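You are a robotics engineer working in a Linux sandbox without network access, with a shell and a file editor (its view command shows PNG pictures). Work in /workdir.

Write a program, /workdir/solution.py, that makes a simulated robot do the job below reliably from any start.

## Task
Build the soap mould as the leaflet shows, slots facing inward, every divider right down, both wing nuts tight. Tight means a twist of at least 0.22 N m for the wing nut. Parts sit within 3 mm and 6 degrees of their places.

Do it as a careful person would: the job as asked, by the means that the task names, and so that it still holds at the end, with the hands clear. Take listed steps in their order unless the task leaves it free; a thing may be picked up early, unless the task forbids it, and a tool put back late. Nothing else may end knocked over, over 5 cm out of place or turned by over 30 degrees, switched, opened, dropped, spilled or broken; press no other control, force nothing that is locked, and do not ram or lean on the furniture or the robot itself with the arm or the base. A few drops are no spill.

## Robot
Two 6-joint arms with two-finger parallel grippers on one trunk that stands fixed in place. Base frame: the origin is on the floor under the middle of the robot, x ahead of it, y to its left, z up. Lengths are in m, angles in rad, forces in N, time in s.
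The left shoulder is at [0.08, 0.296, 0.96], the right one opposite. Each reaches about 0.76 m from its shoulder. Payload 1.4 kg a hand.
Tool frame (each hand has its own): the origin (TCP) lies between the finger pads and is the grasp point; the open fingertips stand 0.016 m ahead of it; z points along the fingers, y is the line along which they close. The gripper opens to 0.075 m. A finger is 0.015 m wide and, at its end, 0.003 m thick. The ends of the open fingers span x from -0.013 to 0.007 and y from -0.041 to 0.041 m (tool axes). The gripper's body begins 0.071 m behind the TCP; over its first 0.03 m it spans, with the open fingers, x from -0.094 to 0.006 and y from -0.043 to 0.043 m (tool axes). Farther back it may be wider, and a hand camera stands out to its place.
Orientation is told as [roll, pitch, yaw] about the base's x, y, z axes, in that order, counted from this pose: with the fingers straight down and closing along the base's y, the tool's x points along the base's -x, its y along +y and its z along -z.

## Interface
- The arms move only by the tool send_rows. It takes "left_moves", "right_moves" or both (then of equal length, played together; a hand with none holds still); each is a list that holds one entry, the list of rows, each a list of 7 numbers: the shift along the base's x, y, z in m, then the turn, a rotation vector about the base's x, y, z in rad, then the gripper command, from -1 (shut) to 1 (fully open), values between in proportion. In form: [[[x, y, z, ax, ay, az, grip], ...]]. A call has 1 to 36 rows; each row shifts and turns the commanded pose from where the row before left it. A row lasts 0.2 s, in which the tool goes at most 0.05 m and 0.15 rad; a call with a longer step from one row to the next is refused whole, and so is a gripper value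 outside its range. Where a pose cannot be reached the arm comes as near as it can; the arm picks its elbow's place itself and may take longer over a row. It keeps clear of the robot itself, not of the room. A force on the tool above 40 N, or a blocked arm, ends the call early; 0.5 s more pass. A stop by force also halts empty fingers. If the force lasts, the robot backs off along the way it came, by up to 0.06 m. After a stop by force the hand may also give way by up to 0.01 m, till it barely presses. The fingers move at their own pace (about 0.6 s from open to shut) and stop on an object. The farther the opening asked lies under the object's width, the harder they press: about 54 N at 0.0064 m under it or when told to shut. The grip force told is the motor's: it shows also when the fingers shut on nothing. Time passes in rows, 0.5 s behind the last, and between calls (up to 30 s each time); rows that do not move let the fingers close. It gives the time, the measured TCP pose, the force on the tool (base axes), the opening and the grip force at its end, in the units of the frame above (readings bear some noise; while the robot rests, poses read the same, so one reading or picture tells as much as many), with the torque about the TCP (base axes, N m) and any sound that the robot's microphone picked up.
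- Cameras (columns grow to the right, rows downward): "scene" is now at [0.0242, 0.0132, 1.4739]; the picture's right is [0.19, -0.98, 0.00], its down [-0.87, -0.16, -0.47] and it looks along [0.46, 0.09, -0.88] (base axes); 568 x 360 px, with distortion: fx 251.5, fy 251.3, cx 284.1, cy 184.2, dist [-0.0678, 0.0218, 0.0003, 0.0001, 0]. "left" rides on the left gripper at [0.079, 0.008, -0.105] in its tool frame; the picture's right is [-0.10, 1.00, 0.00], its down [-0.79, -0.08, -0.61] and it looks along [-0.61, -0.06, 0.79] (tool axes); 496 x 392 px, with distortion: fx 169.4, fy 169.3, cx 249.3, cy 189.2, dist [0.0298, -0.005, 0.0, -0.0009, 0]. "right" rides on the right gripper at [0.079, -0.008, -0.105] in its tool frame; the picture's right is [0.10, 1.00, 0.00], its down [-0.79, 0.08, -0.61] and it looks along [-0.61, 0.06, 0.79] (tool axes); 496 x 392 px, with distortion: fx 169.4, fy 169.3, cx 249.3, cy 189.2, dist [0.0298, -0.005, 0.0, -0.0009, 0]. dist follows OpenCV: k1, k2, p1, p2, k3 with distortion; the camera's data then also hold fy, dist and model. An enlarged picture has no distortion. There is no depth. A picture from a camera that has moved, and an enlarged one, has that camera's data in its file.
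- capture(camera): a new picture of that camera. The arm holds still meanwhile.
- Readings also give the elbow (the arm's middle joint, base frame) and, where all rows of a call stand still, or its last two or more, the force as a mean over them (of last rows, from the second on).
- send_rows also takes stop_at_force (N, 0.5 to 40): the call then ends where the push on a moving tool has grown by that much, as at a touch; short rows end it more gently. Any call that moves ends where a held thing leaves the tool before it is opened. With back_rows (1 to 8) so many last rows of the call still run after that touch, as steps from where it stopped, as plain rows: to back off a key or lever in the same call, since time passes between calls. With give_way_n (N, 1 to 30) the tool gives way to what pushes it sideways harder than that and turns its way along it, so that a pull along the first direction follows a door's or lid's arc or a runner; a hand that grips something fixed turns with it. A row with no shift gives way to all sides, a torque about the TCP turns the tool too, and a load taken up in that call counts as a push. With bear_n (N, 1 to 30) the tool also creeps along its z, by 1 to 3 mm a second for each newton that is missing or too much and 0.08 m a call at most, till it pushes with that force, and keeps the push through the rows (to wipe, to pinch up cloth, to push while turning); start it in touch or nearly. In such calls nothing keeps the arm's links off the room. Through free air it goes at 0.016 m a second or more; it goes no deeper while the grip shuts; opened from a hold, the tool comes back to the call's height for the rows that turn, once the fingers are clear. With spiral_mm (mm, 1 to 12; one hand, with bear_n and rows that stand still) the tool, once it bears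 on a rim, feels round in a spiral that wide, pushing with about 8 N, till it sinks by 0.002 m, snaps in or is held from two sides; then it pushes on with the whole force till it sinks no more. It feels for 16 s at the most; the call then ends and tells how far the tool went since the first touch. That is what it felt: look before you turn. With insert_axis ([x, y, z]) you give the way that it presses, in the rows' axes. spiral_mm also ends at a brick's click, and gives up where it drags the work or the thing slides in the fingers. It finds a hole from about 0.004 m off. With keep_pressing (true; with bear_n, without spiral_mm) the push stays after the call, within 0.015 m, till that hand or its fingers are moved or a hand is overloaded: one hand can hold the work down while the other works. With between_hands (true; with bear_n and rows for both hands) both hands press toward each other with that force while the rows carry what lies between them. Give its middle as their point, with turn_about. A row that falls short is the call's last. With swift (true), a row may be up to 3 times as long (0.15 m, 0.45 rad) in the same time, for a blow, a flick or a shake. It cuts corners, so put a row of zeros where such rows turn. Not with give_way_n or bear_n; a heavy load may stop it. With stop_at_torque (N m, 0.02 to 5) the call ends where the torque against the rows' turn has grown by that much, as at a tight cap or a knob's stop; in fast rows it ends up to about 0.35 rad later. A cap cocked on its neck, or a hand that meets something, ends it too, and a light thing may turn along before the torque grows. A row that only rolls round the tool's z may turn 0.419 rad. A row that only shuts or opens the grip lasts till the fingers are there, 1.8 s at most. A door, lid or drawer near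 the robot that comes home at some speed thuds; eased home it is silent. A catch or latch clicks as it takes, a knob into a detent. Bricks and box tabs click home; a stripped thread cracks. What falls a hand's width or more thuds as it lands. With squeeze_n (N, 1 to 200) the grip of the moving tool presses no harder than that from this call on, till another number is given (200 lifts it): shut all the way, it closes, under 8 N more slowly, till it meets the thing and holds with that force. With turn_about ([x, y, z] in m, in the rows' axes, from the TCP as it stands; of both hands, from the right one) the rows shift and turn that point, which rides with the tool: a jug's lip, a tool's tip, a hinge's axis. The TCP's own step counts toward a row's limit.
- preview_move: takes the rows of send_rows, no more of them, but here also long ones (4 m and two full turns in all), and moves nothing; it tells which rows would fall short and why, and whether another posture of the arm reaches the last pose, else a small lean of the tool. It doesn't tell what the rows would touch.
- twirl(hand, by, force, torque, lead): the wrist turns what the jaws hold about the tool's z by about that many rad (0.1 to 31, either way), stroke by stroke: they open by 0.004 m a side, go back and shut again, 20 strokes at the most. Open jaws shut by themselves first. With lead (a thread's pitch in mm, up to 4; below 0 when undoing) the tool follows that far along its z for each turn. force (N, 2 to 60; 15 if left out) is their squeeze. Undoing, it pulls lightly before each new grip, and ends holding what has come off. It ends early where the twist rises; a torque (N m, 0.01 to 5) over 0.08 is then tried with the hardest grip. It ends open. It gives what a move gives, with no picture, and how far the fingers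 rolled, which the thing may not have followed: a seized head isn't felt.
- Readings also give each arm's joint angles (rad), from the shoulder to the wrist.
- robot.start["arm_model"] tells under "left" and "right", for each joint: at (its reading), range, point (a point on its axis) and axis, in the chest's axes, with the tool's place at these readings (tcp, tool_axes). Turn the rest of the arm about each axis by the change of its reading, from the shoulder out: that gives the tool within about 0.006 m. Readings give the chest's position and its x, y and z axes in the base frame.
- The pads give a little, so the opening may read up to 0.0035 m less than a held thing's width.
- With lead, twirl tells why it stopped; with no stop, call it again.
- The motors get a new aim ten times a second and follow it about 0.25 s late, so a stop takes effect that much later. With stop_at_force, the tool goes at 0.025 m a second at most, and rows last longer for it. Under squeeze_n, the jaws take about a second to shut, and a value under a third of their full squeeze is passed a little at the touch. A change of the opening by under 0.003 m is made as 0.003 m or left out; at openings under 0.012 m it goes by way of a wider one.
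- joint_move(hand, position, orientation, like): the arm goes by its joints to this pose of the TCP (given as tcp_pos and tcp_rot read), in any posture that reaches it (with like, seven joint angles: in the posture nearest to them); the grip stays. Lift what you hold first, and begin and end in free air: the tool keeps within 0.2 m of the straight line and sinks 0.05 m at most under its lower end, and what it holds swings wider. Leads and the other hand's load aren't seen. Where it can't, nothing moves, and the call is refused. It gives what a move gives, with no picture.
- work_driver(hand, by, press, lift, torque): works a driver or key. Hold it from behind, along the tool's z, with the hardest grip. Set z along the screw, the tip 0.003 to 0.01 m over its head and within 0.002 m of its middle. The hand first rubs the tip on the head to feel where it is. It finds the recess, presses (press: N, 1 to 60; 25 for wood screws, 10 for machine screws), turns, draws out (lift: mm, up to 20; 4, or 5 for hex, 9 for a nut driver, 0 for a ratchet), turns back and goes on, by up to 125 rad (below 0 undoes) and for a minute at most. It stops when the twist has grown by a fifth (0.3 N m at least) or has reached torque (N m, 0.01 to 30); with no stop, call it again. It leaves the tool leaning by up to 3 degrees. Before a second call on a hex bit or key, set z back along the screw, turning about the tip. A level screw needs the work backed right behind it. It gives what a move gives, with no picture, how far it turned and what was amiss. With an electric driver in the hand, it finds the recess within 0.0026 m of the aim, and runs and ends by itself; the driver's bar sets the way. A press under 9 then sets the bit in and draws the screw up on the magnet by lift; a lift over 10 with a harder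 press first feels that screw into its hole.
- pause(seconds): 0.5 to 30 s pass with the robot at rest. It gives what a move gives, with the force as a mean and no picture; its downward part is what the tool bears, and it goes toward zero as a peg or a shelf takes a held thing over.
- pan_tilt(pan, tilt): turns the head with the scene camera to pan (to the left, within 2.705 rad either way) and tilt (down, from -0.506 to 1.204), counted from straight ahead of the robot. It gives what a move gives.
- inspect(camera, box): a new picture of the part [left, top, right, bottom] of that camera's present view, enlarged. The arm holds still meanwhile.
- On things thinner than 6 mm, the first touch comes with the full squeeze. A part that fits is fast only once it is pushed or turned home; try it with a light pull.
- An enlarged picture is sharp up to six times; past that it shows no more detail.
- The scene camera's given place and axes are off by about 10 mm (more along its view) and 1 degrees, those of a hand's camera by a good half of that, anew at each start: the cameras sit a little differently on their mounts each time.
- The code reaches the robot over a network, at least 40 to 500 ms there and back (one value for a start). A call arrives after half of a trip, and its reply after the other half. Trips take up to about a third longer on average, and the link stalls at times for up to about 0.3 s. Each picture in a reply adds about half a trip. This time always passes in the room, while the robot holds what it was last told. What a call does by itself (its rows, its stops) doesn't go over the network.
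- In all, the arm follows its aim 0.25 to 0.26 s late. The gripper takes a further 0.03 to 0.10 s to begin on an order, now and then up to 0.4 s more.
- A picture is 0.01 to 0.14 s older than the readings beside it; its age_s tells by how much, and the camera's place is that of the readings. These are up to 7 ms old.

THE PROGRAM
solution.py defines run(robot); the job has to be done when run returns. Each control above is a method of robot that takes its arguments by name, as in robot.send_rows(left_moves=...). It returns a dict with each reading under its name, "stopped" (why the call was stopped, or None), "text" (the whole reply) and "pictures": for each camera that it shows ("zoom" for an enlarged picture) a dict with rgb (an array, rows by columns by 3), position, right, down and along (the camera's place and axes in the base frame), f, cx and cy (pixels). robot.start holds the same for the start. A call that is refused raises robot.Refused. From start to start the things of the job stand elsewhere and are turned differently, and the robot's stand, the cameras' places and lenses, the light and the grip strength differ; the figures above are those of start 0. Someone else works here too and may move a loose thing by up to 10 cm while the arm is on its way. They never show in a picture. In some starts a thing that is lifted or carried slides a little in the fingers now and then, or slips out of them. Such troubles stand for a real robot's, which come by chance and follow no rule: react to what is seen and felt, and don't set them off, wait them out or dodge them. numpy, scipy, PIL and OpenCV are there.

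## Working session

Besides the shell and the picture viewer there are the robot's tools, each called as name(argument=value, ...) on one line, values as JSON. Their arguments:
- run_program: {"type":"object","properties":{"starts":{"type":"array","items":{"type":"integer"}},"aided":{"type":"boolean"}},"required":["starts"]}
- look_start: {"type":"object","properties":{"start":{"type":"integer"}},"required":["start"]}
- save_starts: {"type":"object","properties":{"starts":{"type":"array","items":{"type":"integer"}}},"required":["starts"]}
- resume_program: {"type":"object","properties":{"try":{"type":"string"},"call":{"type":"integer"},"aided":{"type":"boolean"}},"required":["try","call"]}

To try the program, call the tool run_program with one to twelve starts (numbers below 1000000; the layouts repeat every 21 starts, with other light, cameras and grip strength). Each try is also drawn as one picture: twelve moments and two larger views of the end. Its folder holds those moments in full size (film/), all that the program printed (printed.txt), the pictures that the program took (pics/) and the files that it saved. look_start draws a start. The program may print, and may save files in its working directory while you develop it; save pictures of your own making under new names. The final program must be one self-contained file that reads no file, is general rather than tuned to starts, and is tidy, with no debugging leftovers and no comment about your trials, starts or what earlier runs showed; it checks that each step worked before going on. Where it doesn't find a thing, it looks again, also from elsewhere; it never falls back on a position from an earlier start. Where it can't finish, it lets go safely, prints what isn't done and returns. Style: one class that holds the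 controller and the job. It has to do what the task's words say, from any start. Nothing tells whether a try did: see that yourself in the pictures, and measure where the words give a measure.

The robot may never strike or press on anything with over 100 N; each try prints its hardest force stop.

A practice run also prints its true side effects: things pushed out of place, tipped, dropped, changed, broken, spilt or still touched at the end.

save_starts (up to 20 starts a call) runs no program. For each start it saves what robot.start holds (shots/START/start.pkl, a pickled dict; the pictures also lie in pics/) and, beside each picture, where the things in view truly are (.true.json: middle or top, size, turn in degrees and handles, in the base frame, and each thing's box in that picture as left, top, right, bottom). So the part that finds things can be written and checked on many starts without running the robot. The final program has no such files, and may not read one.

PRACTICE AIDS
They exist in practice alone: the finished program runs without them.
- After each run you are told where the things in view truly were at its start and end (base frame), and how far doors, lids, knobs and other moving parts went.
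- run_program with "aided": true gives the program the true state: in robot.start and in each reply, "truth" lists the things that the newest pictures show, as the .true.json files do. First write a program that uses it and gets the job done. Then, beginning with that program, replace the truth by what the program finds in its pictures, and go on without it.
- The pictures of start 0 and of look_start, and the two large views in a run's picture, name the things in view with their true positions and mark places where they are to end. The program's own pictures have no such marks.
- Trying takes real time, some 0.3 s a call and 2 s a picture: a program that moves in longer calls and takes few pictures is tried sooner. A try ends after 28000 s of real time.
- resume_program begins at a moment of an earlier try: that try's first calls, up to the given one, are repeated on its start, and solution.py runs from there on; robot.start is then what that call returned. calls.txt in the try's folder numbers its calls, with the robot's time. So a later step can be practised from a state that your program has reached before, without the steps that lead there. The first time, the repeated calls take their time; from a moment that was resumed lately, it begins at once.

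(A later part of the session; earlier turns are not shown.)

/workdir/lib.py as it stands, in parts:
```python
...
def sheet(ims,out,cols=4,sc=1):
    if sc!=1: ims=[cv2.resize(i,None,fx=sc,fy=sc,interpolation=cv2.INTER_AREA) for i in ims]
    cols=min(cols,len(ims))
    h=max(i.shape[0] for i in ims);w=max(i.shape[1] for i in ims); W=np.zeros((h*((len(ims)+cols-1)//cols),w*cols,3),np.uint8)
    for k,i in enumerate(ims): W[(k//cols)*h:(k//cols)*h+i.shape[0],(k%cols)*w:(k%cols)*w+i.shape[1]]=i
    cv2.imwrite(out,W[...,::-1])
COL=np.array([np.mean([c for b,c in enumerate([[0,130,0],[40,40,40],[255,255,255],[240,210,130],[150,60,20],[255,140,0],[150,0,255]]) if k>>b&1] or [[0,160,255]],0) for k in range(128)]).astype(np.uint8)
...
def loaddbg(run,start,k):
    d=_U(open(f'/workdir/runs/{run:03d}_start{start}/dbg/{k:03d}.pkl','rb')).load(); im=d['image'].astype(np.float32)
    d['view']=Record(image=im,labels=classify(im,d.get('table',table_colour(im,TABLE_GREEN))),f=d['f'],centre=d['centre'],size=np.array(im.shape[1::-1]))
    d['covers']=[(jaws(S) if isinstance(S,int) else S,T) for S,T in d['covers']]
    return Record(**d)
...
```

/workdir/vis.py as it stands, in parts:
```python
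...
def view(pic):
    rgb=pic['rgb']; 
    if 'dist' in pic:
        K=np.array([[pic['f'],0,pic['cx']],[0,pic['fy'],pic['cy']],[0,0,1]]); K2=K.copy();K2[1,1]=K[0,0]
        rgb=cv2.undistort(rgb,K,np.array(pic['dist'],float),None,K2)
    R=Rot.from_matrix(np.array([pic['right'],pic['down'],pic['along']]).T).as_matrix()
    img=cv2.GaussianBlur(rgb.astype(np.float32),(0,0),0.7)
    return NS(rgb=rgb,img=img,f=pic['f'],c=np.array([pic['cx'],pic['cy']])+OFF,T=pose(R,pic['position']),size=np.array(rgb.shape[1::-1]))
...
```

```bash
cd /workdir && cat src/e_core.py
```

```text
# ------------------------------------------------------------------ the job

SHIVER = np.array([0.5, 1.1, -0.8, 0.7, -0.65, -0.7]) * DEG
FOLDED = np.array([0, -0.2, 0.3, 1.35, 0, 0])
STRETCHED = np.array([0, 0.45, -0.45, 1.35, 0, 0])
CARRY = np.array([0, 0.1, 0.05, 1.35, 0, 0])
WIDE_OPEN = 0.075
RELEASE = 0.01
FEELING = (0, 2 * MM, 0, 3 * MM, 3 * MM, 4 * MM, 0, 5 * MM, 5 * MM)
NUT_OPEN = 0.052
TIGHT = 0.22
SETBACKS = 12
STROKE = np.linspace(np.pi / 2, -np.pi / 2, 13)
SLOPS = list(product((0, -10, 10, -20, 20, -35, 35, -50, 50), (0, -7, 7, -15, 15, -25, 25, -35, 35)))
ASIDE = 0.69


class Setback(Exception):
    """A step did not work out."""


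class MouldBuilder:
    """Controls both arms and builds the mould."""

    def __init__(self, robot):
        self.robot = robot
        self.parts = []
        self.reserved = False
        self.arms = [self.make_arm(side) for side in ("left", "right")]
        self.note(robot.start)

    # -------------------------------------------------------------- moving

    def make_arm(self, side):
        start = self.robot.start
        chain = make_chain(start["arm_model"][side], np.array(start["chest position"]))
        tool = self.read_pose(start, side)
        angles = inverse(chain, tool)[0]
        outward = np.sign(chain.points[0, 1]) * np.eye(6)[0]
        view = make_view(start["pictures"][side], TABLE_GREEN)
        return Record(side=side, outward=outward, chain=chain, angles=angles, aim=angles, sag=np.zeros(6),
                      offsets=np.zeros(6), fix=np.eye(4), opening=WIDE_OPEN, load=None, resting=False, astray=False,
                      mount=inv(tool) @ view.stated, lens=Record(f=view.f, centre=view.centre, size=view.size),
                      table=view.table)

    @staticmethod
    def read_pose(reply, side):
        axes = Rotation.from_euler("xyz", reply[side + "_tcp_rot"]).as_matrix() @ FINGERS_DOWN
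        return pose(reply[side + "_tcp_pos"], axes)

    def note(self, reply):
        """Takes in the readings of a reply."""
        self.reply = reply
        for arm in self.arms:
            arm.angles = inverse(arm.chain, self.read_pose(reply, arm.side))[0]
            arm.width = reply[arm.side + "_gripper_width"]
            arm.force, arm.torque = (np.array(reply[arm.side + key]) for key in ("_ft_force", "_torque"))

    @staticmethod
    def posture(arm):
        """The joint angles as they truly are."""
        return arm.angles + arm.offsets

    def tool(self, arm):
        return arm.fix @ forward(arm.chain, self.posture(arm))

    @staticmethod
    def solve(arm, tools):
        return inverse(arm.chain, inv(arm.fix) @ tools)

    def send(self, arm, aims, **options):
        """Sends one row for each commanded posture. Returns why the robot stopped early, if it did."""
        for first in range(0, len(aims), 36):
            batch = np.vstack([arm.aim, aims[first:first + 36]])
            tools = forward(arm.chain, batch)
            rows = np.c_[gap(tools[:-1], tools[1:]), np.full(len(batch) - 1, 2 * arm.opening / WIDE_OPEN - 1)]
            self.note(self.robot.send_rows(**{arm.side + "_moves": [rows.tolist()]}, **options))
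            arm.resting = False
            stopped = self.reply["stopped"] or ("out of reach" if "out of reach" in self.reply["text"] else None)
            arm.aim, arm.astray = arm.angles if stopped else batch[-1], arm.astray or stopped == "out of reach"
            LAG(self, arm)
            if arm.load and arm.width < arm.grasped - 2 * MM:
                raise Setback(f"the {arm.load.shape.name} slipped out of the jaws")
            if stopped:
                return stopped
        return None

    def glide(self, arm, postures, pace=1.0, shiver=0.0, **options):
        """Moves through true postures. A shiver, which dies away at the end, keeps the joints from sticking."""
        pace = min(pace, 0.6) if shiver else pace
        path = spaced(arm.chain, np.vstack([arm.aim + arm.offsets - arm.sag, postures]), 0.04 * pace, 0.12 * pace)
        if shiver:
            path = np.vstack([path, [path[-1]] * 4])
            left = np.arange(len(path))[::-1]
            path += np.outer((-1) ** left * (left / 4).clip(0, 1), shiver * SHIVER)
        return self.send(arm, path - arm.offsets + arm.sag, **options)

    def slide(self, arm, *goals, **options):
        """Moves the tool along straight lines through the given poses."""
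        tools = [arm.fix @ forward(arm.chain, arm.aim + arm.offsets - arm.sag)]
        for goal in goals:
            start, step = tools[-1], gap(tools[-1], goal)
            count = 1 + int(max(norm(step[:3]) / 0.015, norm(step[3:]) / 0.1))
            tools += [moved(start, *np.split(step * (k + 1) / count, 2)) for k in range(count)]
        return self.glide(arm, self.solve(arm, np.array(tools[1:]))[0], **options)

    def settle(self, arm, goal, within=1.2 * MM, tries=3, pace=0.4):
        """Moves to a pose in free air and corrects until the tool is there; what a joint lacks is its sag."""
        for _ in range(tries):
            self.slide(arm, goal, pace=pace, shiver=1)
            miss = gap(self.tool(arm), goal)
            arm.sag = (arm.sag + 0.5 * (self.solve(arm, goal)[0] - self.posture(arm))).clip(-2 * DEG, 2 * DEG)
            if norm(miss[:3]) < within and norm(miss[3:]) < within / 0.15:
                break

    def grip(self, arm, opening, **options):
        arm.opening = opening
        self.send(arm, arm.aim[None], **options)

    def other(self, arm):
        return self.arms[arm is self.arms[0]]

    @staticmethod
    def hand(tool, opening, load=None):
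        """The shapes and poses of a hand and its load."""
        return [(jaws(round(opening / MM)), tool), (WRIST, tool)] + ([(load.shape, tool @ load.held)] if load else [])

    def things(self, *left_out):
        """The shapes and poses of what stands on the table."""
        loads = [arm.load for arm in self.arms if arm.load]
        return [(part.shape, part.pose) for part in self.parts if part not in loads and part not in left_out]

    @staticmethod
    def room(members, things, enough=0.03):
        """How far some shapes stay from others, from the table and from the walls, up to a bound."""
        least = enough
        for shape, frame in members:
            corners = apply(frame, shape.corners)
            height = corners[:, 2].min() - TABLE
            least = min(least, height + (0.012 if shape is not WRIST and height > -1 * MM else 0),
                        ASIDE - np.abs(corners[:, 1]).max())
            for thing in things:
                least = clearance(shape, frame, *thing, least) if least > 0 else least
        return least

    def travel(self, arm, goal, alone=True):
        """Moves to a posture, swinging as far up on the way as it takes to keep clear of everything."""
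        other = self.other(arm)
        if alone:
            self.rest(other)
        things = self.things() + self.hand(self.tool(other), other.width, other.load)
        start, arm.fix, arm.sag = self.posture(arm), np.eye(4), np.zeros(6)

        bones = skeleton(other.chain, self.posture(other))

        def room_at(posture):
            tool = forward(arm.chain, posture)
            return min(self.room(self.hand(tool, arm.opening, arm.load), things), inverse(arm.chain, tool)[1] + 0.025,
                       cdist(skeleton(arm.chain, posture), bones).min() - ELBOW_ROOM + 0.025)

        needed, ways = min(0.025, 0.8 * room_at(start), 0.8 * room_at(goal)), []
        for shares in sorted(product((0, 0.15, 0.4, 1), repeat=2), key=sum):
            vias = [end + share * (CARRY - end) * (0, 1, 1, 1, 1, 0) for end, share in zip((start, goal), shares)]
            path = spaced(arm.chain, np.array([start, *vias, goal]), 0.025, 0.15)
            ways.append((min(map(room_at, path)), [*vias, goal]))
            if ways[-1][0] >= needed:
                break
        if stopped := self.glide(arm, max(ways, key=lambda way: way[0])[1], pace=0.7 if arm.load else 1):
            raise Setback(f"the {arm.side} arm was stopped on its way ({stopped})")

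    def rest(self, arm):
        if not arm.resting:
            self.travel(arm, FOLDED + 25 * DEG * arm.outward, alone=False)
            if arm.astray:  # after a row that fell short, only this tells the commanded pose again
                tool = forward(arm.chain, arm.aim)
                orientation = Rotation.from_matrix(tool[:3, :3] @ FINGERS_DOWN).as_euler("xyz")
                self.note(self.robot.joint_move(hand=arm.side, position=tool[:3, 3].tolist(), orientation=orientation.tolist(),
                                                like=list(self.reply[arm.side + "_joint angles"])))
            arm.resting, arm.astray = True, False

    # -------------------------------------------------------------- looking

    def camera(self, arm):
        return self.tool(arm) @ arm.mount

    def picture(self, arm, points=None, rim=12):
        """A view through the hand's camera, enlarged to the given points (camera's frame) if there are any."""
        if points is None:
            return make_view(self.robot.capture(camera=arm.side)["pictures"][arm.side], arm.table)
        size = arm.lens.size
        pixels = project(arm.lens, points).clip(0, size)
        half = size / 2 * ((np.ptp(pixels, axis=0) + 2 * rim) / size).max().clip(1 / 6, 1)
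        middle = ((pixels.min(0) + pixels.max(0)) / 2).clip(half, size - half)
        corners = np.r_[middle - half, middle + half].round().astype(int).tolist()
        return make_view(self.robot.inspect(camera=arm.side, box=corners)["pictures"]["zoom"], arm.table)

    def vantages(self, arm, point, distance, heading=0.0, slant=0.0):
        """Postures that have a point in the free part of the picture, the nearest to the wishes first.

        The heading is counted from the way in which the arm reaches for the point.
        """
        radial = np.arctan2(*(point - arm.chain.points[0])[1::-1])
        grid = np.meshgrid(np.arange(-9, 10) * 15 * DEG, np.arange(8) * 9 * DEG, (1, 1.25, 1.55, 1.9), (0, -0.5, 0.5))
        turns, slants, ranges, sways = (values.ravel() for values in grid)
        axes = turn(np.outer(radial + turns + sways, UP)) @ turn(np.outer(16 * DEG - slants, (0, 1, 0))) @ FINGERS_DOWN
        sight = np.c_[np.sin(slants) * np.cos(radial + turns), np.sin(slants) * np.sin(radial + turns), -np.cos(slants)]
        eyes = point - distance * ranges[:, None] * sight
        postures, room = self.solve(arm, pose(eyes - axes @ arm.mount[:3, 3], axes))
        order = np.argsort(np.abs(turns - heading) + np.abs(slants - slant) + 2 * np.log(ranges) + 2 * np.abs(sways))
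        return np.vstack([postures[order[room[order] > 0.1]], FOLDED])

    def survey(self):
        """Looks over the whole table with both hands. Returns each view with its arm and joint readings."""
        shots = []
        for arm in self.arms:
            self.rest(arm)
        for arm in self.arms:
            arm.opening = WIDE_OPEN
            for swing, posture in ((20, STRETCHED), (-15, STRETCHED), (-50, STRETCHED),
                                   (-60, FOLDED), (-20, FOLDED), (25, FOLDED)):
                self.glide(arm, posture + swing * DEG * arm.outward)
                shots.append(Record(arm=arm, angles=arm.angles, view=self.picture(arm)))
        return shots

    @staticmethod
    def camera_of(shot):
        return forward(shot.arm.chain, shot.angles + shot.arm.offsets) @ shot.arm.mount

    def sight_fingers(self, arm):
        """Measures where the camera sits on the hand. Returns that pose and the share of the fingers found."""
        fingers = Record(shape=jaws(round(arm.width / MM)), pose=inv(arm.mount), held=True,
                         slack=np.repeat([0.01, 0.007], 3))
        view = self.picture(arm, apply(fingers.pose, box(0, 0, -0.05, 0.05, -0.03, 0.03)))
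        fit([view], np.eye(4), ROUGH, [fingers], reaches=(50, 35, 20, 12, 8, 6, 5))
        return inv(fingers.pose), fingers.match

    def calibrate(self, shots):
        """Finds the joints' offsets and the cameras' mounts from several views of the fingers and of the base."""
        found = [(body.match * body.support, self.camera_of(shot) @ body.pose) for shot in shots
                 if (body := spot_base(shot.view, self.camera_of(shot)))]
        if not found:
            raise Setback("the base is not in sight")
        rough = max(found, key=lambda entry: entry[0])[1]
        sightings = []
        for arm in self.arms:
            mounts = []
            for aside, distance, slant in ((0, 0.36, 40), (50, 0.3, 0), (25, 0.36, 0), (0, 0.3, 0),
                                           (-25, 0.3, 40), (-50, 0.3, 0)):
                self.glide(arm, self.vantages(arm, rough[:3, 3], distance, aside * DEG, slant * DEG)[0], shiver=1)
                if sum(match > 0.85 for _, match in mounts) < 2:
                    mounts.append(self.sight_fingers(arm))
                view = self.picture(arm)
                body = spot_base(view, self.camera(arm))
                if body:
                    close = self.picture(arm, apply(body.pose, BASE.at))
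                    fit([close], np.eye(4), ROUGH, [body], reaches=(24, 16, 10, 6, 4, 3, 2, 2))
                if body and body.match > 0.8:
                    if np.dot((self.camera(arm) @ body.pose)[:3, 0], rough[:3, 0]) < 0:
                        body.pose = body.pose @ level(0, 0, 0, np.pi)
                    sightings.append(Record(arm=arm, angles=arm.angles, base=body.pose))
                shots.append(Record(arm=arm, angles=arm.angles, view=view))
            best = max(match for _, match in mounts)
            changes = [gap(arm.mount, mount) for mount, match in mounts if match > 0.8 * best]
            arm.mount = moved(arm.mount, *np.split(np.median(changes, 0), 2))
            self.rest(arm)
        mounts = [arm.mount for arm in self.arms]

        def misfit(values):
            for arm, mount, (offsets, change) in zip(self.arms, mounts, values[3:].reshape(2, 2, 6)):
                arm.offsets, arm.mount = offsets, pose(change[:3], turn(change[3:])) @ mount
            base = level(*values[:2], TABLE, values[2])
            gaps = [gap(self.camera_of(s), base @ inv(s.base)) / np.repeat([1.2 * MM, 0.2 * DEG], 3) for s in sightings]
            return np.r_[np.ravel(gaps), values[3:] / np.tile(np.repeat([2 * DEG, 0.6 * MM, 0.3 * DEG], (6, 3, 3)), 2)]

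        result = least_squares(misfit, np.r_[rough[:2, 3], yaw_of(rough), np.zeros(24)], loss="soft_l1")
        misfit(result.x)
        DEBUG('cal', len(sightings), result.x[:2] * 1e3, result.x[2] / DEG, result.fun[:-24].reshape(-1, 6).std(0),
              result.x[3:].reshape(2, 12) * np.repeat([57.3, 1e3, 57.3], (6, 3, 3)))
        for arm in self.arms:
            arm.chain.limits = arm.chain.limits + arm.offsets[:, None]
        return level(*result.x[:2], TABLE, result.x[2])
```

```bash
cd /workdir && cat src/d_plan.py lib.py; sed -n 1,60p src/a_geom.py
```

```text
# ------------------------------------------------------------------ finding things on the table

CELL = 2 * MM
CORNER = np.array([0.1, -0.7])
CELLS = (700, 420)
LAYER, LAYERS = 4 * MM, 18
STEADY = np.diag([2 * MM] * 3 + [0.3 * DEG] * 3) ** 2
ROUGH = np.diag([20 * MM] * 3 + [3.5 * DEG] * 3) ** 2


def map_to_view(view, camera, height):
    """The homography from a level map over the table, whose rows run along x and columns along y, to a view."""
    plane = inv(camera)[:3] @ [[0, CELL, CORNER[0]], [CELL, 0, CORNER[1]], [0, 0, TABLE + height], [0, 0, 1]]
    return np.array([[view.f, 0, view.centre[0]], [0, view.f, view.centre[1]], [0, 0, 1]]) @ plane


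def from_above(view, camera, image, height):
    """A picture of a view laid on a level map."""
    mapping = map_to_view(view, camera, height)
    laid = cv2.warpPerspective(image, mapping, CELLS, flags=cv2.INTER_NEAREST | cv2.WARP_INVERSE_MAP)
    depth = np.add.outer(mapping[2, 1] * np.arange(CELLS[1]), mapping[2, 0] * np.arange(CELLS[0]) + mapping[2, 2])
    return laid * (depth > 0.02)


def disc(diameter):
    size = 2 * round(diameter / CELL / 2) + 1
    return cv2.getStructuringElement(cv2.MORPH_ELLIPSE, (size, size))


def patches(mask):
    """The connected patches of a map, the largest first: their cells' places, and the rectangle round them."""
    count, labels, stats, _ = cv2.connectedComponentsWithStats(mask.astype(np.uint8))
    for index in 1 + np.argsort(-stats[1:, cv2.CC_STAT_AREA]):
        points = np.argwhere(labels == index) * CELL + CORNER
        centre, (length, width), angle = cv2.minAreaRect(points.astype(np.float32))
        yield Record(points=points, centre=centre, length=max(length, width) + CELL, width=min(length, width) + CELL,
                     yaw=angle * DEG + (np.pi / 2 if width > length else 0))


def spot_base(view, camera):
    """The base as a body posed in the camera's frame, or None."""
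    labels = from_above(view, camera, view.labels, 18 * MM)
    wood = cv2.morphologyEx((labels & DARK > 0).astype(np.uint8), cv2.MORPH_CLOSE, disc(8 * MM))
    for patch in patches(cv2.morphologyEx(wood, cv2.MORPH_OPEN, disc(0.05))):
        if 0.2 < patch.length < 0.36 and 0.09 < patch.width < 0.22:
            body = Record(shape=BASE, pose=inv(camera) @ level(*patch.centre, TABLE, patch.yaw), held=True,
                          slack=np.repeat([0.02, 0.06], 3))
            fit([view], np.eye(4), ROUGH, [body], reaches=(36, 24, 16, 10, 6, 4, 3, 2))
            if body.match > 0.8 and body.support > 300:
                return body
    return None


def cells_of(points):
    """Row and column in the map of each point."""
    return tuple(((points[..., :2] - CORNER) / CELL).round().astype(int).clip(0, np.array(CELLS[::-1]) - 1).T)


def footprint(points, margin=0.0):
    """The map's cells that lie under the hull of some points, or within a margin of it."""
    mask = np.zeros(CELLS[::-1], np.uint8)
    rows, columns = cells_of(points)
    cv2.fillConvexPoly(mask, cv2.convexHull(np.c_[columns, rows].astype(np.int32)), 1)
    return cv2.dilate(mask, disc(2 * margin)) > 0


def carve(shots, known=(), top=None):
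    """For each colour, how sure it is that a place over the table has it: a stack of maps, one for each LAYER.

    shots are (view, camera) pairs; what they show of the known things, or beside the table top, is left out.
    """
    colours = (GREEN, WHITE, LIGHT, DARK, GOLD, PURPLE)
    votes = np.zeros((len(colours), LAYERS, *CELLS[::-1]), np.float32)
    for view, camera in shots:
        masks = {colour: view.labels & colour for colour in colours}
        masks[GREEN] = cv2.erode(masks[GREEN], np.ones((3, 3)))
        masks[LIGHT] = cv2.morphologyEx(masks[LIGHT], cv2.MORPH_OPEN, np.ones((3, 3)))
        masks[GOLD] = cv2.dilate(masks[GOLD], np.ones((3, 3)))
        labels = sum(masks.values())
        if top is not None:
            ground = cv2.warpPerspective(top.astype(np.uint8), map_to_view(view, camera, 0), tuple(view.size))
            labels[ground == 0] &= GREEN
        for thing in known:
            hidden = cv2.dilate(silhouette(view, thing.shape, inv(camera) @ thing.pose), np.ones((5, 5)))
            labels[hidden > 0] &= ~np.uint8(thing.shape.colour | GOLD)
        away = np.indices(CELLS[::-1]).T * CELL + CORNER - camera[:2, 3]
        weight = ((np.square(away).sum(2).T + (camera[2, 3] - TABLE) ** 2) ** -2).astype(np.float32, order="C")
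        for layer in range(LAYERS):
            laid = from_above(view, camera, labels, layer * LAYER)
            for count, colour in zip(votes[:, layer], colours):
                cv2.accumulate(weight, count, laid & colour)
    seen = votes.sum(0) + 1e-6
    shares = {colour: count / (0.7 * count + 0.3 * seen + 3 * votes[0]) for colour, count in zip(colours, votes)}
    return shares | {GREEN: votes[0] / seen}


def search(shares, members, allowed, yaws):
    """The place on the table where a group of (shape, pose) fills the carved colours best, and its score."""
    probes = []
    for shape, frame in members:
        chosen = np.flatnonzero(shape.convex & ~shape.round & ~shape.metal & (shape.at[:, 2] < 0.06))
        chosen = chosen[np.linspace(0, len(chosen) - 1, 60 // len(members) + 10).astype(int)]
        for reach, worth in ((-1.5 * MM, 1), (7 * MM, -1)):
            probes.append((shares[shape.colour], apply(frame, shape.at[chosen] + reach * shape.out[chosen]),
                           worth / len(chosen) / len(members)))

    def scores(cells, yaw):
        total = 0
        for share, points, worth in probes:
            offsets = (points @ turn(UP * yaw).T / (CELL, CELL, LAYER)).round().astype(int)
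            index = offsets[:, 2].clip(0, LAYERS - 1) * share[0].size + offsets[:, 0] * CELLS[0] + offsets[:, 1]
            total += worth * share.take(np.add.outer(cells @ (CELLS[0], 1), index), mode="clip").sum(1)
        return total

    def best(cells, angles):
        table = np.array([scores(cells, yaw) for yaw in angles])
        row, column = np.unravel_index(table.argmax(), table.shape)
        return table.max(), cells[column], angles[row]

    cells = 2 * np.argwhere(allowed[::2, ::2])
    if not len(cells):
        return 0, np.eye(4)
    _, cell, yaw = best(cells, yaws)
    score, cell, yaw = best(cell + np.argwhere(np.ones((7, 7))) - 3, yaw + np.arange(-6, 7) * DEG)
    return score, level(*(cell * CELL + CORNER), TABLE, yaw)


def map_table(shots):
    """The cells of the table top, and the leaflet's pose."""
    shares = carve(shots)
    green = cv2.morphologyEx((shares[GREEN][0] > 0.6).astype(np.uint8), cv2.MORPH_OPEN, disc(0.02))
    points = next(patches(green)).points
    far = footprint(points) & footprint(box(0.6, 1, -1, 1, 0, 0))
    behind = far & (shares[GREEN][0] < 0.3)
    behind[::4] = behind[:, ::4] = False
    leaflet = search(shares, [(LEAFLET, np.eye(4))], behind, np.arange(-120, -59, 4) * DEG)[1]
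    top = far.astype(np.uint8)
    top[cells_of(points)] = 1
    top = cv2.morphologyEx(np.pad(top, 60), cv2.MORPH_CLOSE, disc(0.2))[60:-60, 60:-60]
    return cv2.erode(top, disc(0.016)) > 0, leaflet


def locate(shots, top, allowed, known, wanted):
    """Gives each wanted group of parts its likeliest place on the table, and other guesses there.

    A group is a list of parts that keep their places to each other. Returns the groups that were not found.
    """
    known, missing, last = list(known), [], None
    for group in wanted:
        first = group[0]
        if first.shape is not last:
            shares, last = carve(shots, known, top), first.shape
        free = allowed & ~np.any([footprint(apply(k.pose, k.shape.corners), 8 * MM) for k in known], 0)
        layouts = [[rest @ inv(first.pose) @ part.pose for part in group] for rest in first.shape.rests]
        steps = 10 if len(group) > 1 and first.pose[2, 3] else 45  # a group that was seen before keeps its heading
        yaws = yaw_of(first.pose) + np.arange(-steps, steps) * 4 * DEG

        def guess(frames, cells):
            """Tries the places where the last member's middle may be."""
            middle = apply(frames[-1], group[-1].shape.middle)
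            members = [(part.shape, pose(middle * (-1, -1, 0)) @ frame) for part, frame in zip(group, frames)]
            layer = 3 if group[-1].shape is BASE else min(round(middle[2] / LAYER), LAYERS - 1)
            score, place = search(shares, members, cells & (shares[group[-1].shape.colour][layer] > 0.35), yaws)
            return score + 0.1 * (frames is layouts[0]), place @ members[0][1]

        score, place = max((guess(frames, free) for frames in layouts), key=lambda entry: entry[0])
        if score < 0.22:
            missing.append(group)
            continue
        near = free & footprint(apply(place, first.shape.middle)[None], 0.04)
        others = [guess(frames, near) for frames in layouts] if len(group) == 1 else [(score, place)]
        change = place @ inv(first.pose)
        for part in group:
            part.pose = change @ part.pose
        first.guesses = [frame for value, frame in others if value > 0.12]
        DEBUG('located', first.shape.name, np.array([v for v, _ in others]), place[:3, 3] * 1e3, round(yaw_of(place) / DEG))
        known += group
    return missing
import pickle,inspect,glob
for _f in sorted(glob.glob('/workdir/src/[a-d]_*.py')): exec(compile(open(_f).read(),_f,'exec'))
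np.set_printoptions(precision=2,suppress=True,linewidth=200)
def white(rgb):
    m=np.median(rgb[300:390,200:300].reshape(-1,3).astype(float),0); return (m[1]/m).astype(np.float32)
def gains_of(st,side): return white(pickle.load(open(f'/workdir/shots/{st}/start.pkl','rb'))['pictures'][side]['rgb'])
def sheet(ims,out,cols=4,sc=1):
    if sc!=1: ims=[cv2.resize(i,None,fx=sc,fy=sc,interpolation=cv2.INTER_AREA) for i in ims]
    cols=min(cols,len(ims))
    h=max(i.shape[0] for i in ims);w=max(i.shape[1] for i in ims); W=np.zeros((h*((len(ims)+cols-1)//cols),w*cols,3),np.uint8)
    for k,i in enumerate(ims): W[(k//cols)*h:(k//cols)*h+i.shape[0],(k%cols)*w:(k%cols)*w+i.shape[1]]=i
    cv2.imwrite(out,W[...,::-1])
COL=np.array([np.mean([c for b,c in enumerate([[0,130,0],[40,40,40],[255,255,255],[240,210,130],[150,60,20],[255,140,0],[150,0,255]]) if k>>b&1] or [[0,160,255]],0) for k in range(128)]).astype(np.uint8)
def draw(v,scene,covers=(),sc=1,text=None):
    img=cv2.resize(v.image.clip(0,255).astype(np.uint8),None,fx=sc,fy=sc,interpolation=cv2.INTER_CUBIC)
    for S,T in scene:
        k,_,o=edges_in_sight(S,T,list(scene)+list(covers)); X=apply(T,S.at[k]); uv=(project(v,X)+.5)*sc-.5
        for p,oo,z in zip(uv,o,X[:,2]):
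            if abs(p).max()<5000 and z>0.01: cv2.circle(img,tuple(int(round(x*8)) for x in p),5,(255,0,0) if oo else (0,80,255),-1,cv2.LINE_AA,3)
    if text: cv2.putText(img,text,(3,12),0,0.45,(255,255,0),1,cv2.LINE_AA)
    return img
def body(shape,T,slack=(1e-5,)*6,held=False): return Record(shape=shape,pose=T,slack=np.array(slack),held=held)
WIDE=np.diag([.02]*3+[.06]*3)**2
def coarse(v,S,T,rng=0.13):
    m=np.where(v.labels&S.colour>0,1,np.where(v.labels&GREY>0,0,-1)).astype(np.float32)
    R=int(v.f*rng); best=None
    for a in np.radians([-6,-3,0,3,6]):
        T1=moved(T,spin=unit(T[:3,3])*a)
        s=silhouette(v,S,T1).astype(np.float32); s=s-0.5*(cv2.dilate(s,np.ones((15,15)))-s)
        c=cv2.matchTemplate(cv2.copyMakeBorder(m,R,R,R,R,cv2.BORDER_CONSTANT,value=0),s,cv2.TM_CCORR)
        _,mx,_,loc=cv2.minMaxLoc(c)
        if best is None or mx>best[0]: best=(mx,T1,np.array(loc)-R)
    _,T1,d=best; c=np.clip(project(v,T1[:3,3]),0,v.size)
    a=unit(np.r_[(c-v.centre)/v.f,1]);b=unit(np.r_[(c+d-v.centre)/v.f,1])
    return pose(axes=turn(np.cross(a,b)))@T1
def bundle(model,names,sets,par={},iters=4,reaches=(3,2,2),step=2.0,slack=(.02,)*3+(.06,)*3):
    """sets: list of [views,T(cam frame),covers(list or fn)]; model returns dict for make_shape"""
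    par={**{k:p.default for k,p in inspect.signature(model).parameters.items()},**par}
    for it in range(iters):
        S=make_shape('x',**model(**par),step=step)
        def pts(m):
            so=m['solids']; P=[so[int(s)][int(a)]*(1-t)+so[int(s)][int(b)]*t for s,a,b,t in S.source]; a=np.arange(16)*np.pi/8
            for z,r,_ in m.get('rings',()): P+=list(np.c_[r*np.cos(a),r*np.sin(a),z+0*a])
            return np.array(P)/1e3
        dP=[(pts(model(**{**par,n:par[n]+0.1}))-S.at)/0.1 for n in names]
        A=np.eye(len(names))*0.5;B=np.zeros(len(names));rs=[]
        for st in sets:
            b=body(S,st[1],slack,True); res=fit(st[0],np.eye(4),WIDE,[b],st[2],reaches); st[1]=b.pose
            if not res.searches: continue
            J=np.vstack([np.c_[s.slopes[:,6:],np.array([(d[s.index]*s.slopes[:,6:9]).sum(1) for d in dP]).T] for _,s in res.searches])
            R=np.concatenate([s.miss for _,s in res.searches]);W=np.concatenate([s.trust for _,s in res.searches])
            H=(J.T*W)@J;g=(J.T*W)@R; H[:6,:6]+=np.diag(1/np.square(slack))
            G=np.linalg.solve(H[:6,:6],H[:6,6:]); A+=H[6:,6:]-H[6:,:6]@G; B+=g[6:]-G.T@g[:6]; rs.append((np.sqrt((W*R*R).sum()/max(W.sum(),1e-6)),b.match))
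        x=np.linalg.solve(A,B)
        for n,d in zip(names,x): par[n]=round(float(par[n]+d),2)
    print({n:par[n] for n in names},np.sqrt(np.diag(inv(A))).round(2)); rs=np.array(rs); print('rms',np.median(rs[:,0]).round(2),'match',np.sort(rs[:,1])[:12])
    return par,make_shape('x',**model(**par))
import json
def loadpic(f):
    d=json.load(open(f[:-4]+'.json')); d['rgb']=cv2.imread(f)[...,::-1].copy(); return d
def lab(v): return Record(**{**vars(v),'image':COL[v.labels]})

def drawres(v,scene,res,sc=2):
    img=cv2.resize(v.image.clip(0,255).astype(np.uint8),None,fx=sc,fy=sc,interpolation=cv2.INTER_CUBIC)
    for k,s in res.searches:
        if s.view is not v: continue
        S,T=scene[k]; uv=(project(v,apply(T,S.at[s.index]))+.5)*sc-.5
        for p,c,t in zip(uv,s.counts,s.trust): cv2.circle(img,tuple(int(round(x*8)) for x in p),6,((0,255,0) if t>.05 else (255,0,0)) if c else ((0,200,255) if t>.05 else (0,0,255)),-1,cv2.LINE_AA,3)
    return img

def loadshots(n):
    d=pickle.load(open(f'/workdir/data/s{n}.pkl','rb')); out=[]
    for s in d['shots']:
        im=s['image'].astype(np.float32); out.append(Record(side=s['side'],camera=s['camera'],view=Record(image=im,labels=classify(im,table_colour(im,TABLE_GREEN)),f=s['f'],centre=s['centre'],size=np.array(im.shape[1::-1]))))
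    return d['base'],out

SHAPES=dict(BASE=BASE,SIDE=SIDE,END=END,SPINE=SPINE,CROSS=CROSS,BAR=BAR,NUT=NUT,BLOCK=BLOCK,LEAFLET=LEAFLET,FLOOR=FLOOR)
class _U(pickle.Unpickler):
    def persistent_load(self,k): return SHAPES[k]
def loaddbg(run,start,k):
    d=_U(open(f'/workdir/runs/{run:03d}_start{start}/dbg/{k:03d}.pkl','rb')).load(); im=d['image'].astype(np.float32)
    d['view']=Record(image=im,labels=classify(im,d.get('table',table_colour(im,TABLE_GREEN))),f=d['f'],centre=d['centre'],size=np.array(im.shape[1::-1]))
    d['covers']=[(jaws(S) if isinstance(S,int) else S,T) for S,T in d['covers']]
    return Record(**d)
def rectify(v,T,xr,zr,y,res=0.2):
    """image of the plane y=const of a part at T (cam frame), mm"""
    X,Z=np.meshgrid(np.arange(*xr,res),np.arange(zr[1],zr[0],-res)); P=np.stack([X,0*X+y,Z],-1)*1e-3
    uv=project(v,apply(T,P)).astype(np.float32); return cv2.remap(v.image,uv[...,0],uv[...,1],cv2.INTER_CUBIC).clip(0,255).astype(np.uint8)
"""Builds the guest soap mould with two arms, guided by the hand cameras."""
from contextlib import suppress
from functools import lru_cache
from itertools import product
from types import SimpleNamespace as Record

import cv2
import numpy as np
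from numpy.linalg import inv, norm
from scipy.optimize import least_squares
from scipy.spatial import ConvexHull
from scipy.spatial.distance import cdist
from scipy.spatial.transform import Rotation

MM = 1e-3
DEG = np.pi / 180
TABLE = 0.74
TABLE_GREEN = np.array([98.0, 115.0, 90.0])
UP = np.array([0.0, 0.0, 1.0])
FINGERS_DOWN = np.diag([-1.0, 1.0, -1.0])
GREEN, GREY, WHITE, LIGHT, DARK, GOLD, PURPLE, PALE = (1 << bit for bit in range(8))
ALSO_LOOKS = {GOLD: LIGHT | WHITE, WHITE: PALE, LIGHT: PALE}


# ------------------------------------------------------------------ poses

def turn(vector):
    """Rotation matrix of a rotation vector, or of each of many."""
    vector = np.asarray(vector, float)
    return cv2.Rodrigues(vector)[0] if vector.ndim == 1 else Rotation.from_rotvec(vector).as_matrix()


def turn_of(matrix):
    """Rotation vector of a rotation matrix or a pose."""
    return Rotation.from_matrix(matrix[..., :3, :3]).as_rotvec()


def unit(v):
    return v / np.maximum(norm(v, axis=-1, keepdims=True), 1e-12)


def pose(place=(0, 0, 0), axes=np.eye(3)):
    result = np.zeros(max(np.shape(place)[:-1], axes.shape[:-2]) + (4, 4))
    result[..., :3, :3], result[..., :3, 3], result[..., 3, 3] = axes, place, 1
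    return result


def level(x, y, z, yaw=0.0):
    """Upright pose."""
    return pose((x, y, z), turn(UP * yaw))


def yaw_of(frame):
    return np.arctan2(frame[1, 0], frame[0, 0])


def wrap(angle, period=2 * np.pi):
    return (angle + period / 2) % period - period / 2
```

```bash
cd /workdir && export OMP_NUM_THREADS=1 && cat > t_lab.py <<'E'
import sys
from lib import *
# t_lab.py run:start:id:id ...
ims=[]
for a in sys.argv[1:]:
    r,s,*ids=map(int,a.split(':'))
    for k in ids:
        d=loaddbg(r,s,k); ims+= [cv2.imread(f'runs/{r:03d}_start{s}/dbg/{k:03d}.jpg')[...,::-1], d.view.image.astype(np.uint8), COL[d.view.labels&127]]
        print(a,k,d.table)
sheet(ims,'v/m.png',3,0.9)
E
python3 t_lab.py 37:3:113:114 37:5:203 37:8:224
```

```text
37:3:113:114 113 [156.98 179.34 133.14]
37:3:113:114 114 [159.78 182.14 135.41]
37:5:203 203 [107.11 128.88  94.65]
37:8:224 224 [101.82 129.87 102.1 ]
```

View /workdir/v/m.png

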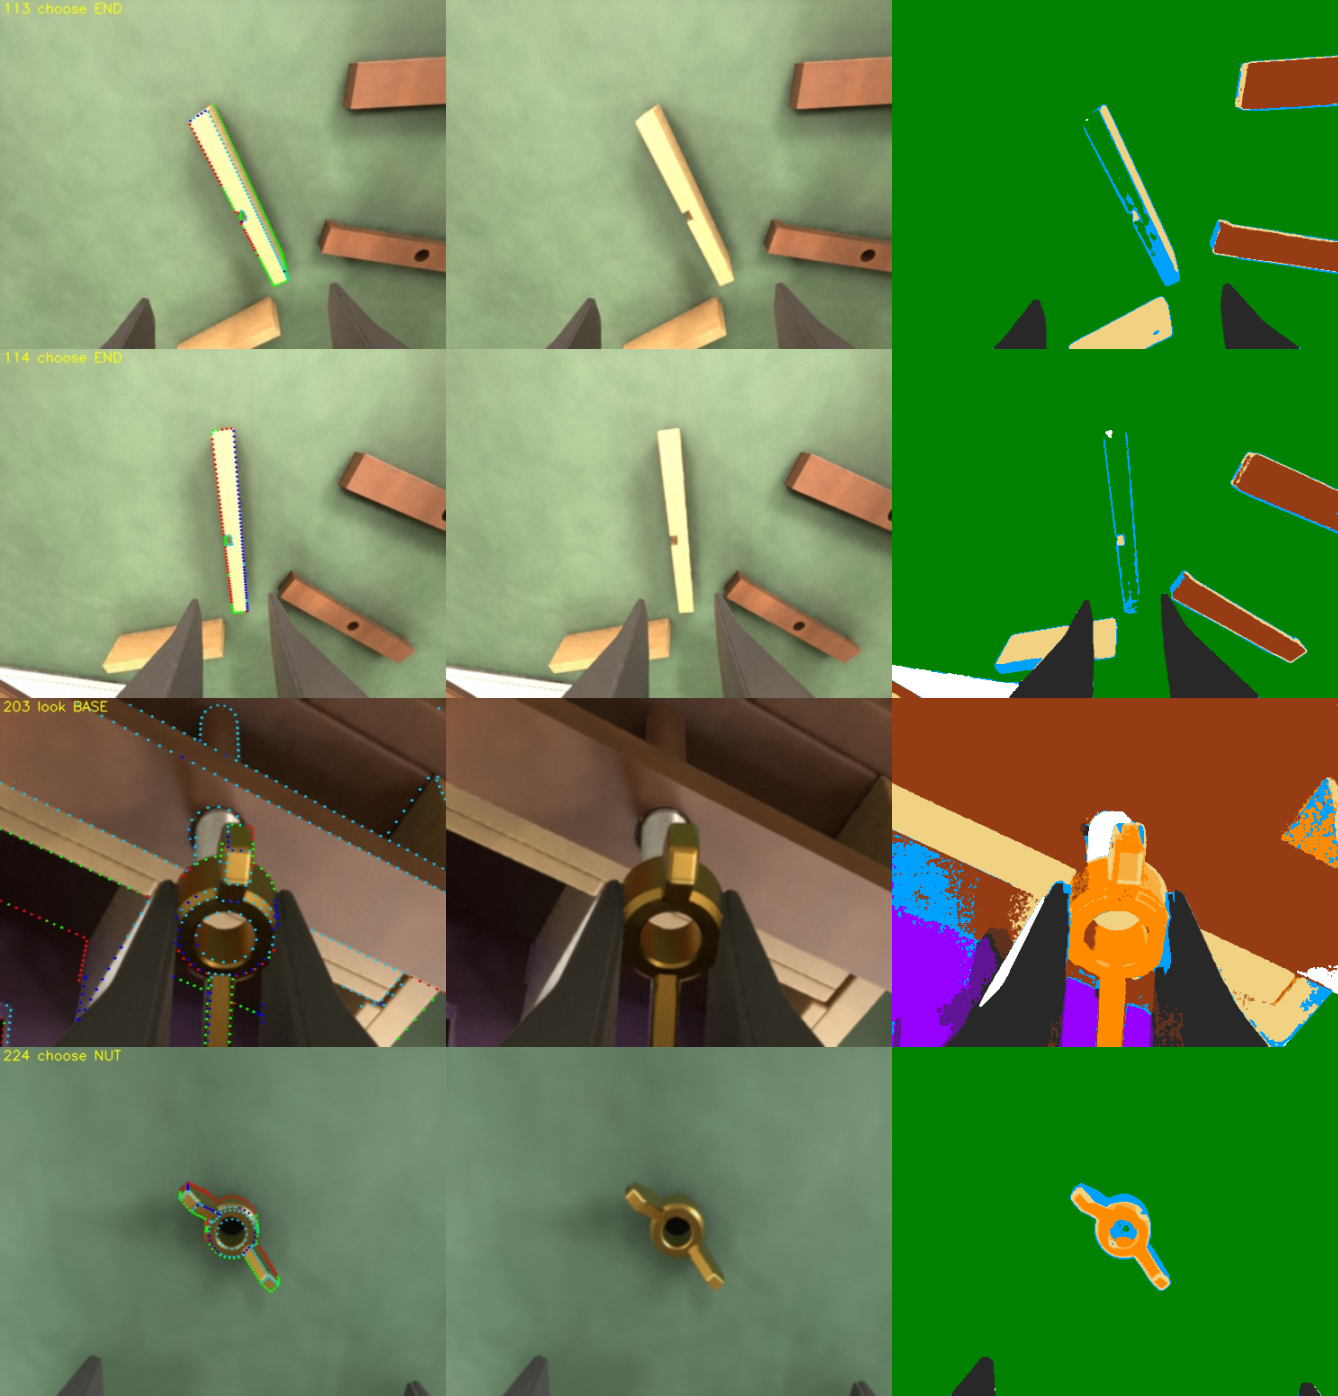

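```bash
cd /workdir && export OMP_NUM_THREADS=1 && grep -n "" runs/037_start8/printed.txt | sed -n '/saved clamp bar/,$p' | grep -v "  at \|twist\|  nut \|side . NUT\|look . NUT z[56]" | cut -c1-210 | tail -70 | grep -v '^[0-9]*:$'; grep -v '^$' runs/037_start8/printed.txt | tail -60 | cut -c1-200
```

```text
#207 look r BASE z1.8 0.94/243 1.00/3 0.00/0 0.21/27 0.47/51 0.96/57 0.79/129 1.00/208 0.85/26 0.00/0 0.89/37 0.91/93 0.59/60 shift [ 2.3 -1.4 -0.6] fix [-0.1  0.1  0.1] held [-1.2 -0.3 -0.   0.1 -0. 
  twist 22 0.303 friction 0.08 lag 2.6
#208 look r BASE z1.7 0.90/239 0.00/0 1.00/13 0.69/44 0.79/71 0.97/69 0.98/206 0.97/204 0.83/75 0.08/22 0.96/34 0.89/77 0.20/29 shift [-0.5  0.1 -0.4] fix [ 0.   0.1 -0. ] held [ 0.1  1.1  0.  -0.3  0
  twist 14 0.223 friction 0.08 lag 2.2
  twist 6 0.55 friction 0.08 lag 3.5
#209 look r BASE z1.7 0.85/237 1.00/49 0.79/71 0.88/79 0.83/93 0.93/59 0.98/183 0.97/169 0.90/167 0.12/62 0.96/33 0.72/92 0.10/15 shift [-0.4  0.1 -0.1] fix [ 0.2  0.  -0.1] held [-0.1  0.1 -0.  -0.  
#210 side l NUT z4.3 0.42/100 0.92/46 0.00/0 0.93/77 0.90/114 0.78/66 0.97/106 0.98/206 0.00/0 0.00/0 1.00/130 0.53/24 shift [0. 0. 0.] fix [0. 0. 0.]
   change [ 0.3  0.1 -3.1 -0.   1.4  0. ]
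  at [-1.6  1.8 -0.4 -0.4  1.7  2.5] [-1.9  0.4  0.3]
== saved wing nut call 819 t 1421.9
  scores [ 49.  43.  14.  12.  -8. -19. -24. -24.]
#211 choose r NUT z4.2 0.76/125 shift [-1.1  1.9  5. ] fix [-0.1 -0.   0. ]
  scores [ 51.  46. -47. -47.]
#212 choose r NUT z6.0 0.79/130 shift [-0.   0.1 -0.6] fix [-0.1 -0.   0. ]
plan wing nut [4.19 4.41] right slop (0, 0) tip [ 0.   11.87 19.39] tilt [-21, 48] to [ 390.   -240.    742.84] 60
#213 look r NUT z6.0 0.89/121 shift [-1.3  0.4  0.7] fix [-0.1 -0.  -0. ]
#214 look r NUT z6.0 0.90/119 shift [0.4 1.3 0.2] fix [-0.1 -0.   0. ]
  approach miss [-0.1 -0.1 -0.9 -0.  -0.1 -0.1] [4.1 0.7 2.5]
  width 0.0369 0.037
#215 load r NUT z5.9 0.91/116 shift [0. 0. 0.] fix [0. 0. 0.] held [ 0.1  0.8 -0.9 -0.6 -0.7  0.6]
#216 load r NUT z6.0 0.89/114 shift [0. 0. 0.] fix [0. 0. 0.] held [-0.1  0.2  0.   0.1 -0.   0.1]
  put [ 2.  -4.7  0.  -1.6 -0.3 -0.3] [-0.5  0.   3.9]
#217 look r NUT z6.1 0.75/148 shift [-1.4  0.9 -0.2] fix [ 0.2 -0.  -0. ]
plan wing nut [inf inf] left slop (0, 0) tip [0.   9.32 4.88] tilt [-50, -50] to [378.9  116.09 812.  ] -30
Setback: the wing nut is out of reach.
  in build > work > fasten > start_nut > fetch > plan call 842 t 1459.5
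== saved trouble call 842 t 1459.5
located base [0.31] [364.     7.11 740.  ] 83
located divider block [0.51] [ 554. -164.  740.] -122
located wing nut [0.42 0.41 0.28] [ 400.32 -240.88  747.57] -120
  scores [1082.]
#218 choose l BASE z1.6 1.00/308 0.94/104 0.92/103 0.94/144 0.94/156 0.96/184 1.00/137 0.97/190 0.97/168 1.00/120 0.77/160 0.92/92 shift [ 0.8  1.9 -0.7] fix [-2.6  0.5  0.2]
  scores [1075.]
#219 choose l BASE z1.7 1.00/279 0.96/96 0.92/106 0.90/145 0.95/164 0.99/187 0.99/137 0.96/190 0.95/169 0.95/120 0.77/158 0.92/96 shift [-0.   0.1  0. ] fix [-0.  0.  0.]
== saved stock call 875 t 1501.0
  scores [ 31.  31.  -5.  -5.  -7.  -7. -14. -18.]
#220 choose r NUT z3.9 0.52/117 shift [1.4 1.6 1.3] fix [-0.1 -0.   0. ]
  scores [22. 22. 22. 22.]
#221 choose r NUT z5.9 0.39/108 shift [ 0.1 -0.1  0.6] fix [-0.1 -0.   0. ]
plan wing nut [inf inf] left slop (0, 0) tip [0.   9.32 4.88] tilt [-50, -50] to [379.92 118.03 812.  ] -30
Setback: the wing nut is out of reach.
  in build > work > fasten > start_nut > fetch > plan call 879 t 1508.2
== saved trouble call 879 t 1508.2
located base [0.31] [365.28   7.14 740.  ] 82
located divider block [0.51] [ 552. -164.  740.] 57
located wing nut [0.4  0.44 0.28] [ 394. -240.  740.] -114
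  scores [1113.]
#222 choose l BASE z1.6 1.00/315 0.98/98 0.93/103 0.94/149 0.95/162 1.00/188 1.00/139 0.96/189 0.98/170 1.00/124 0.80/162 0.95/100 shift [-0.5  1.9 -0.1] fix [-2.   0.3  0.2]
  scores [1117.]
#223 choose l BASE z1.7 1.00/322 0.96/107 0.98/109 0.93/144 0.95/167 0.99/186 0.99/138 0.97/188 0.98/172 1.00/122 0.71/154 0.88/104 shift [0.  0.1 0. ] fix [-0.1  0.1  0. ]
== saved stock call 912 t 1550.7
  scores [ 24.  24.  12.  12. -15. -15. -19. -19.]
#224 choose r NUT z3.8 0.58/112 shift [-0.1  1.9 -7.1] fix [-0. -0. -0.]
  scores [20. 20. 20. 20.]
#225 choose r NUT z6.0 0.36/112 shift [-0.1 -0.2  0.2] fix [-0.1 -0.   0. ]
plan wing nut [inf inf] left slop (0, 0) tip [0.   9.32 4.88] tilt [-50, -50] to [380.14 118.05 812.  ] -30
Setback: the wing nut is out of reach.
  in build > work > fasten > start_nut > fetch > plan call 916 t 1557.8
== saved trouble call 916 t 1557.8
gave up
```

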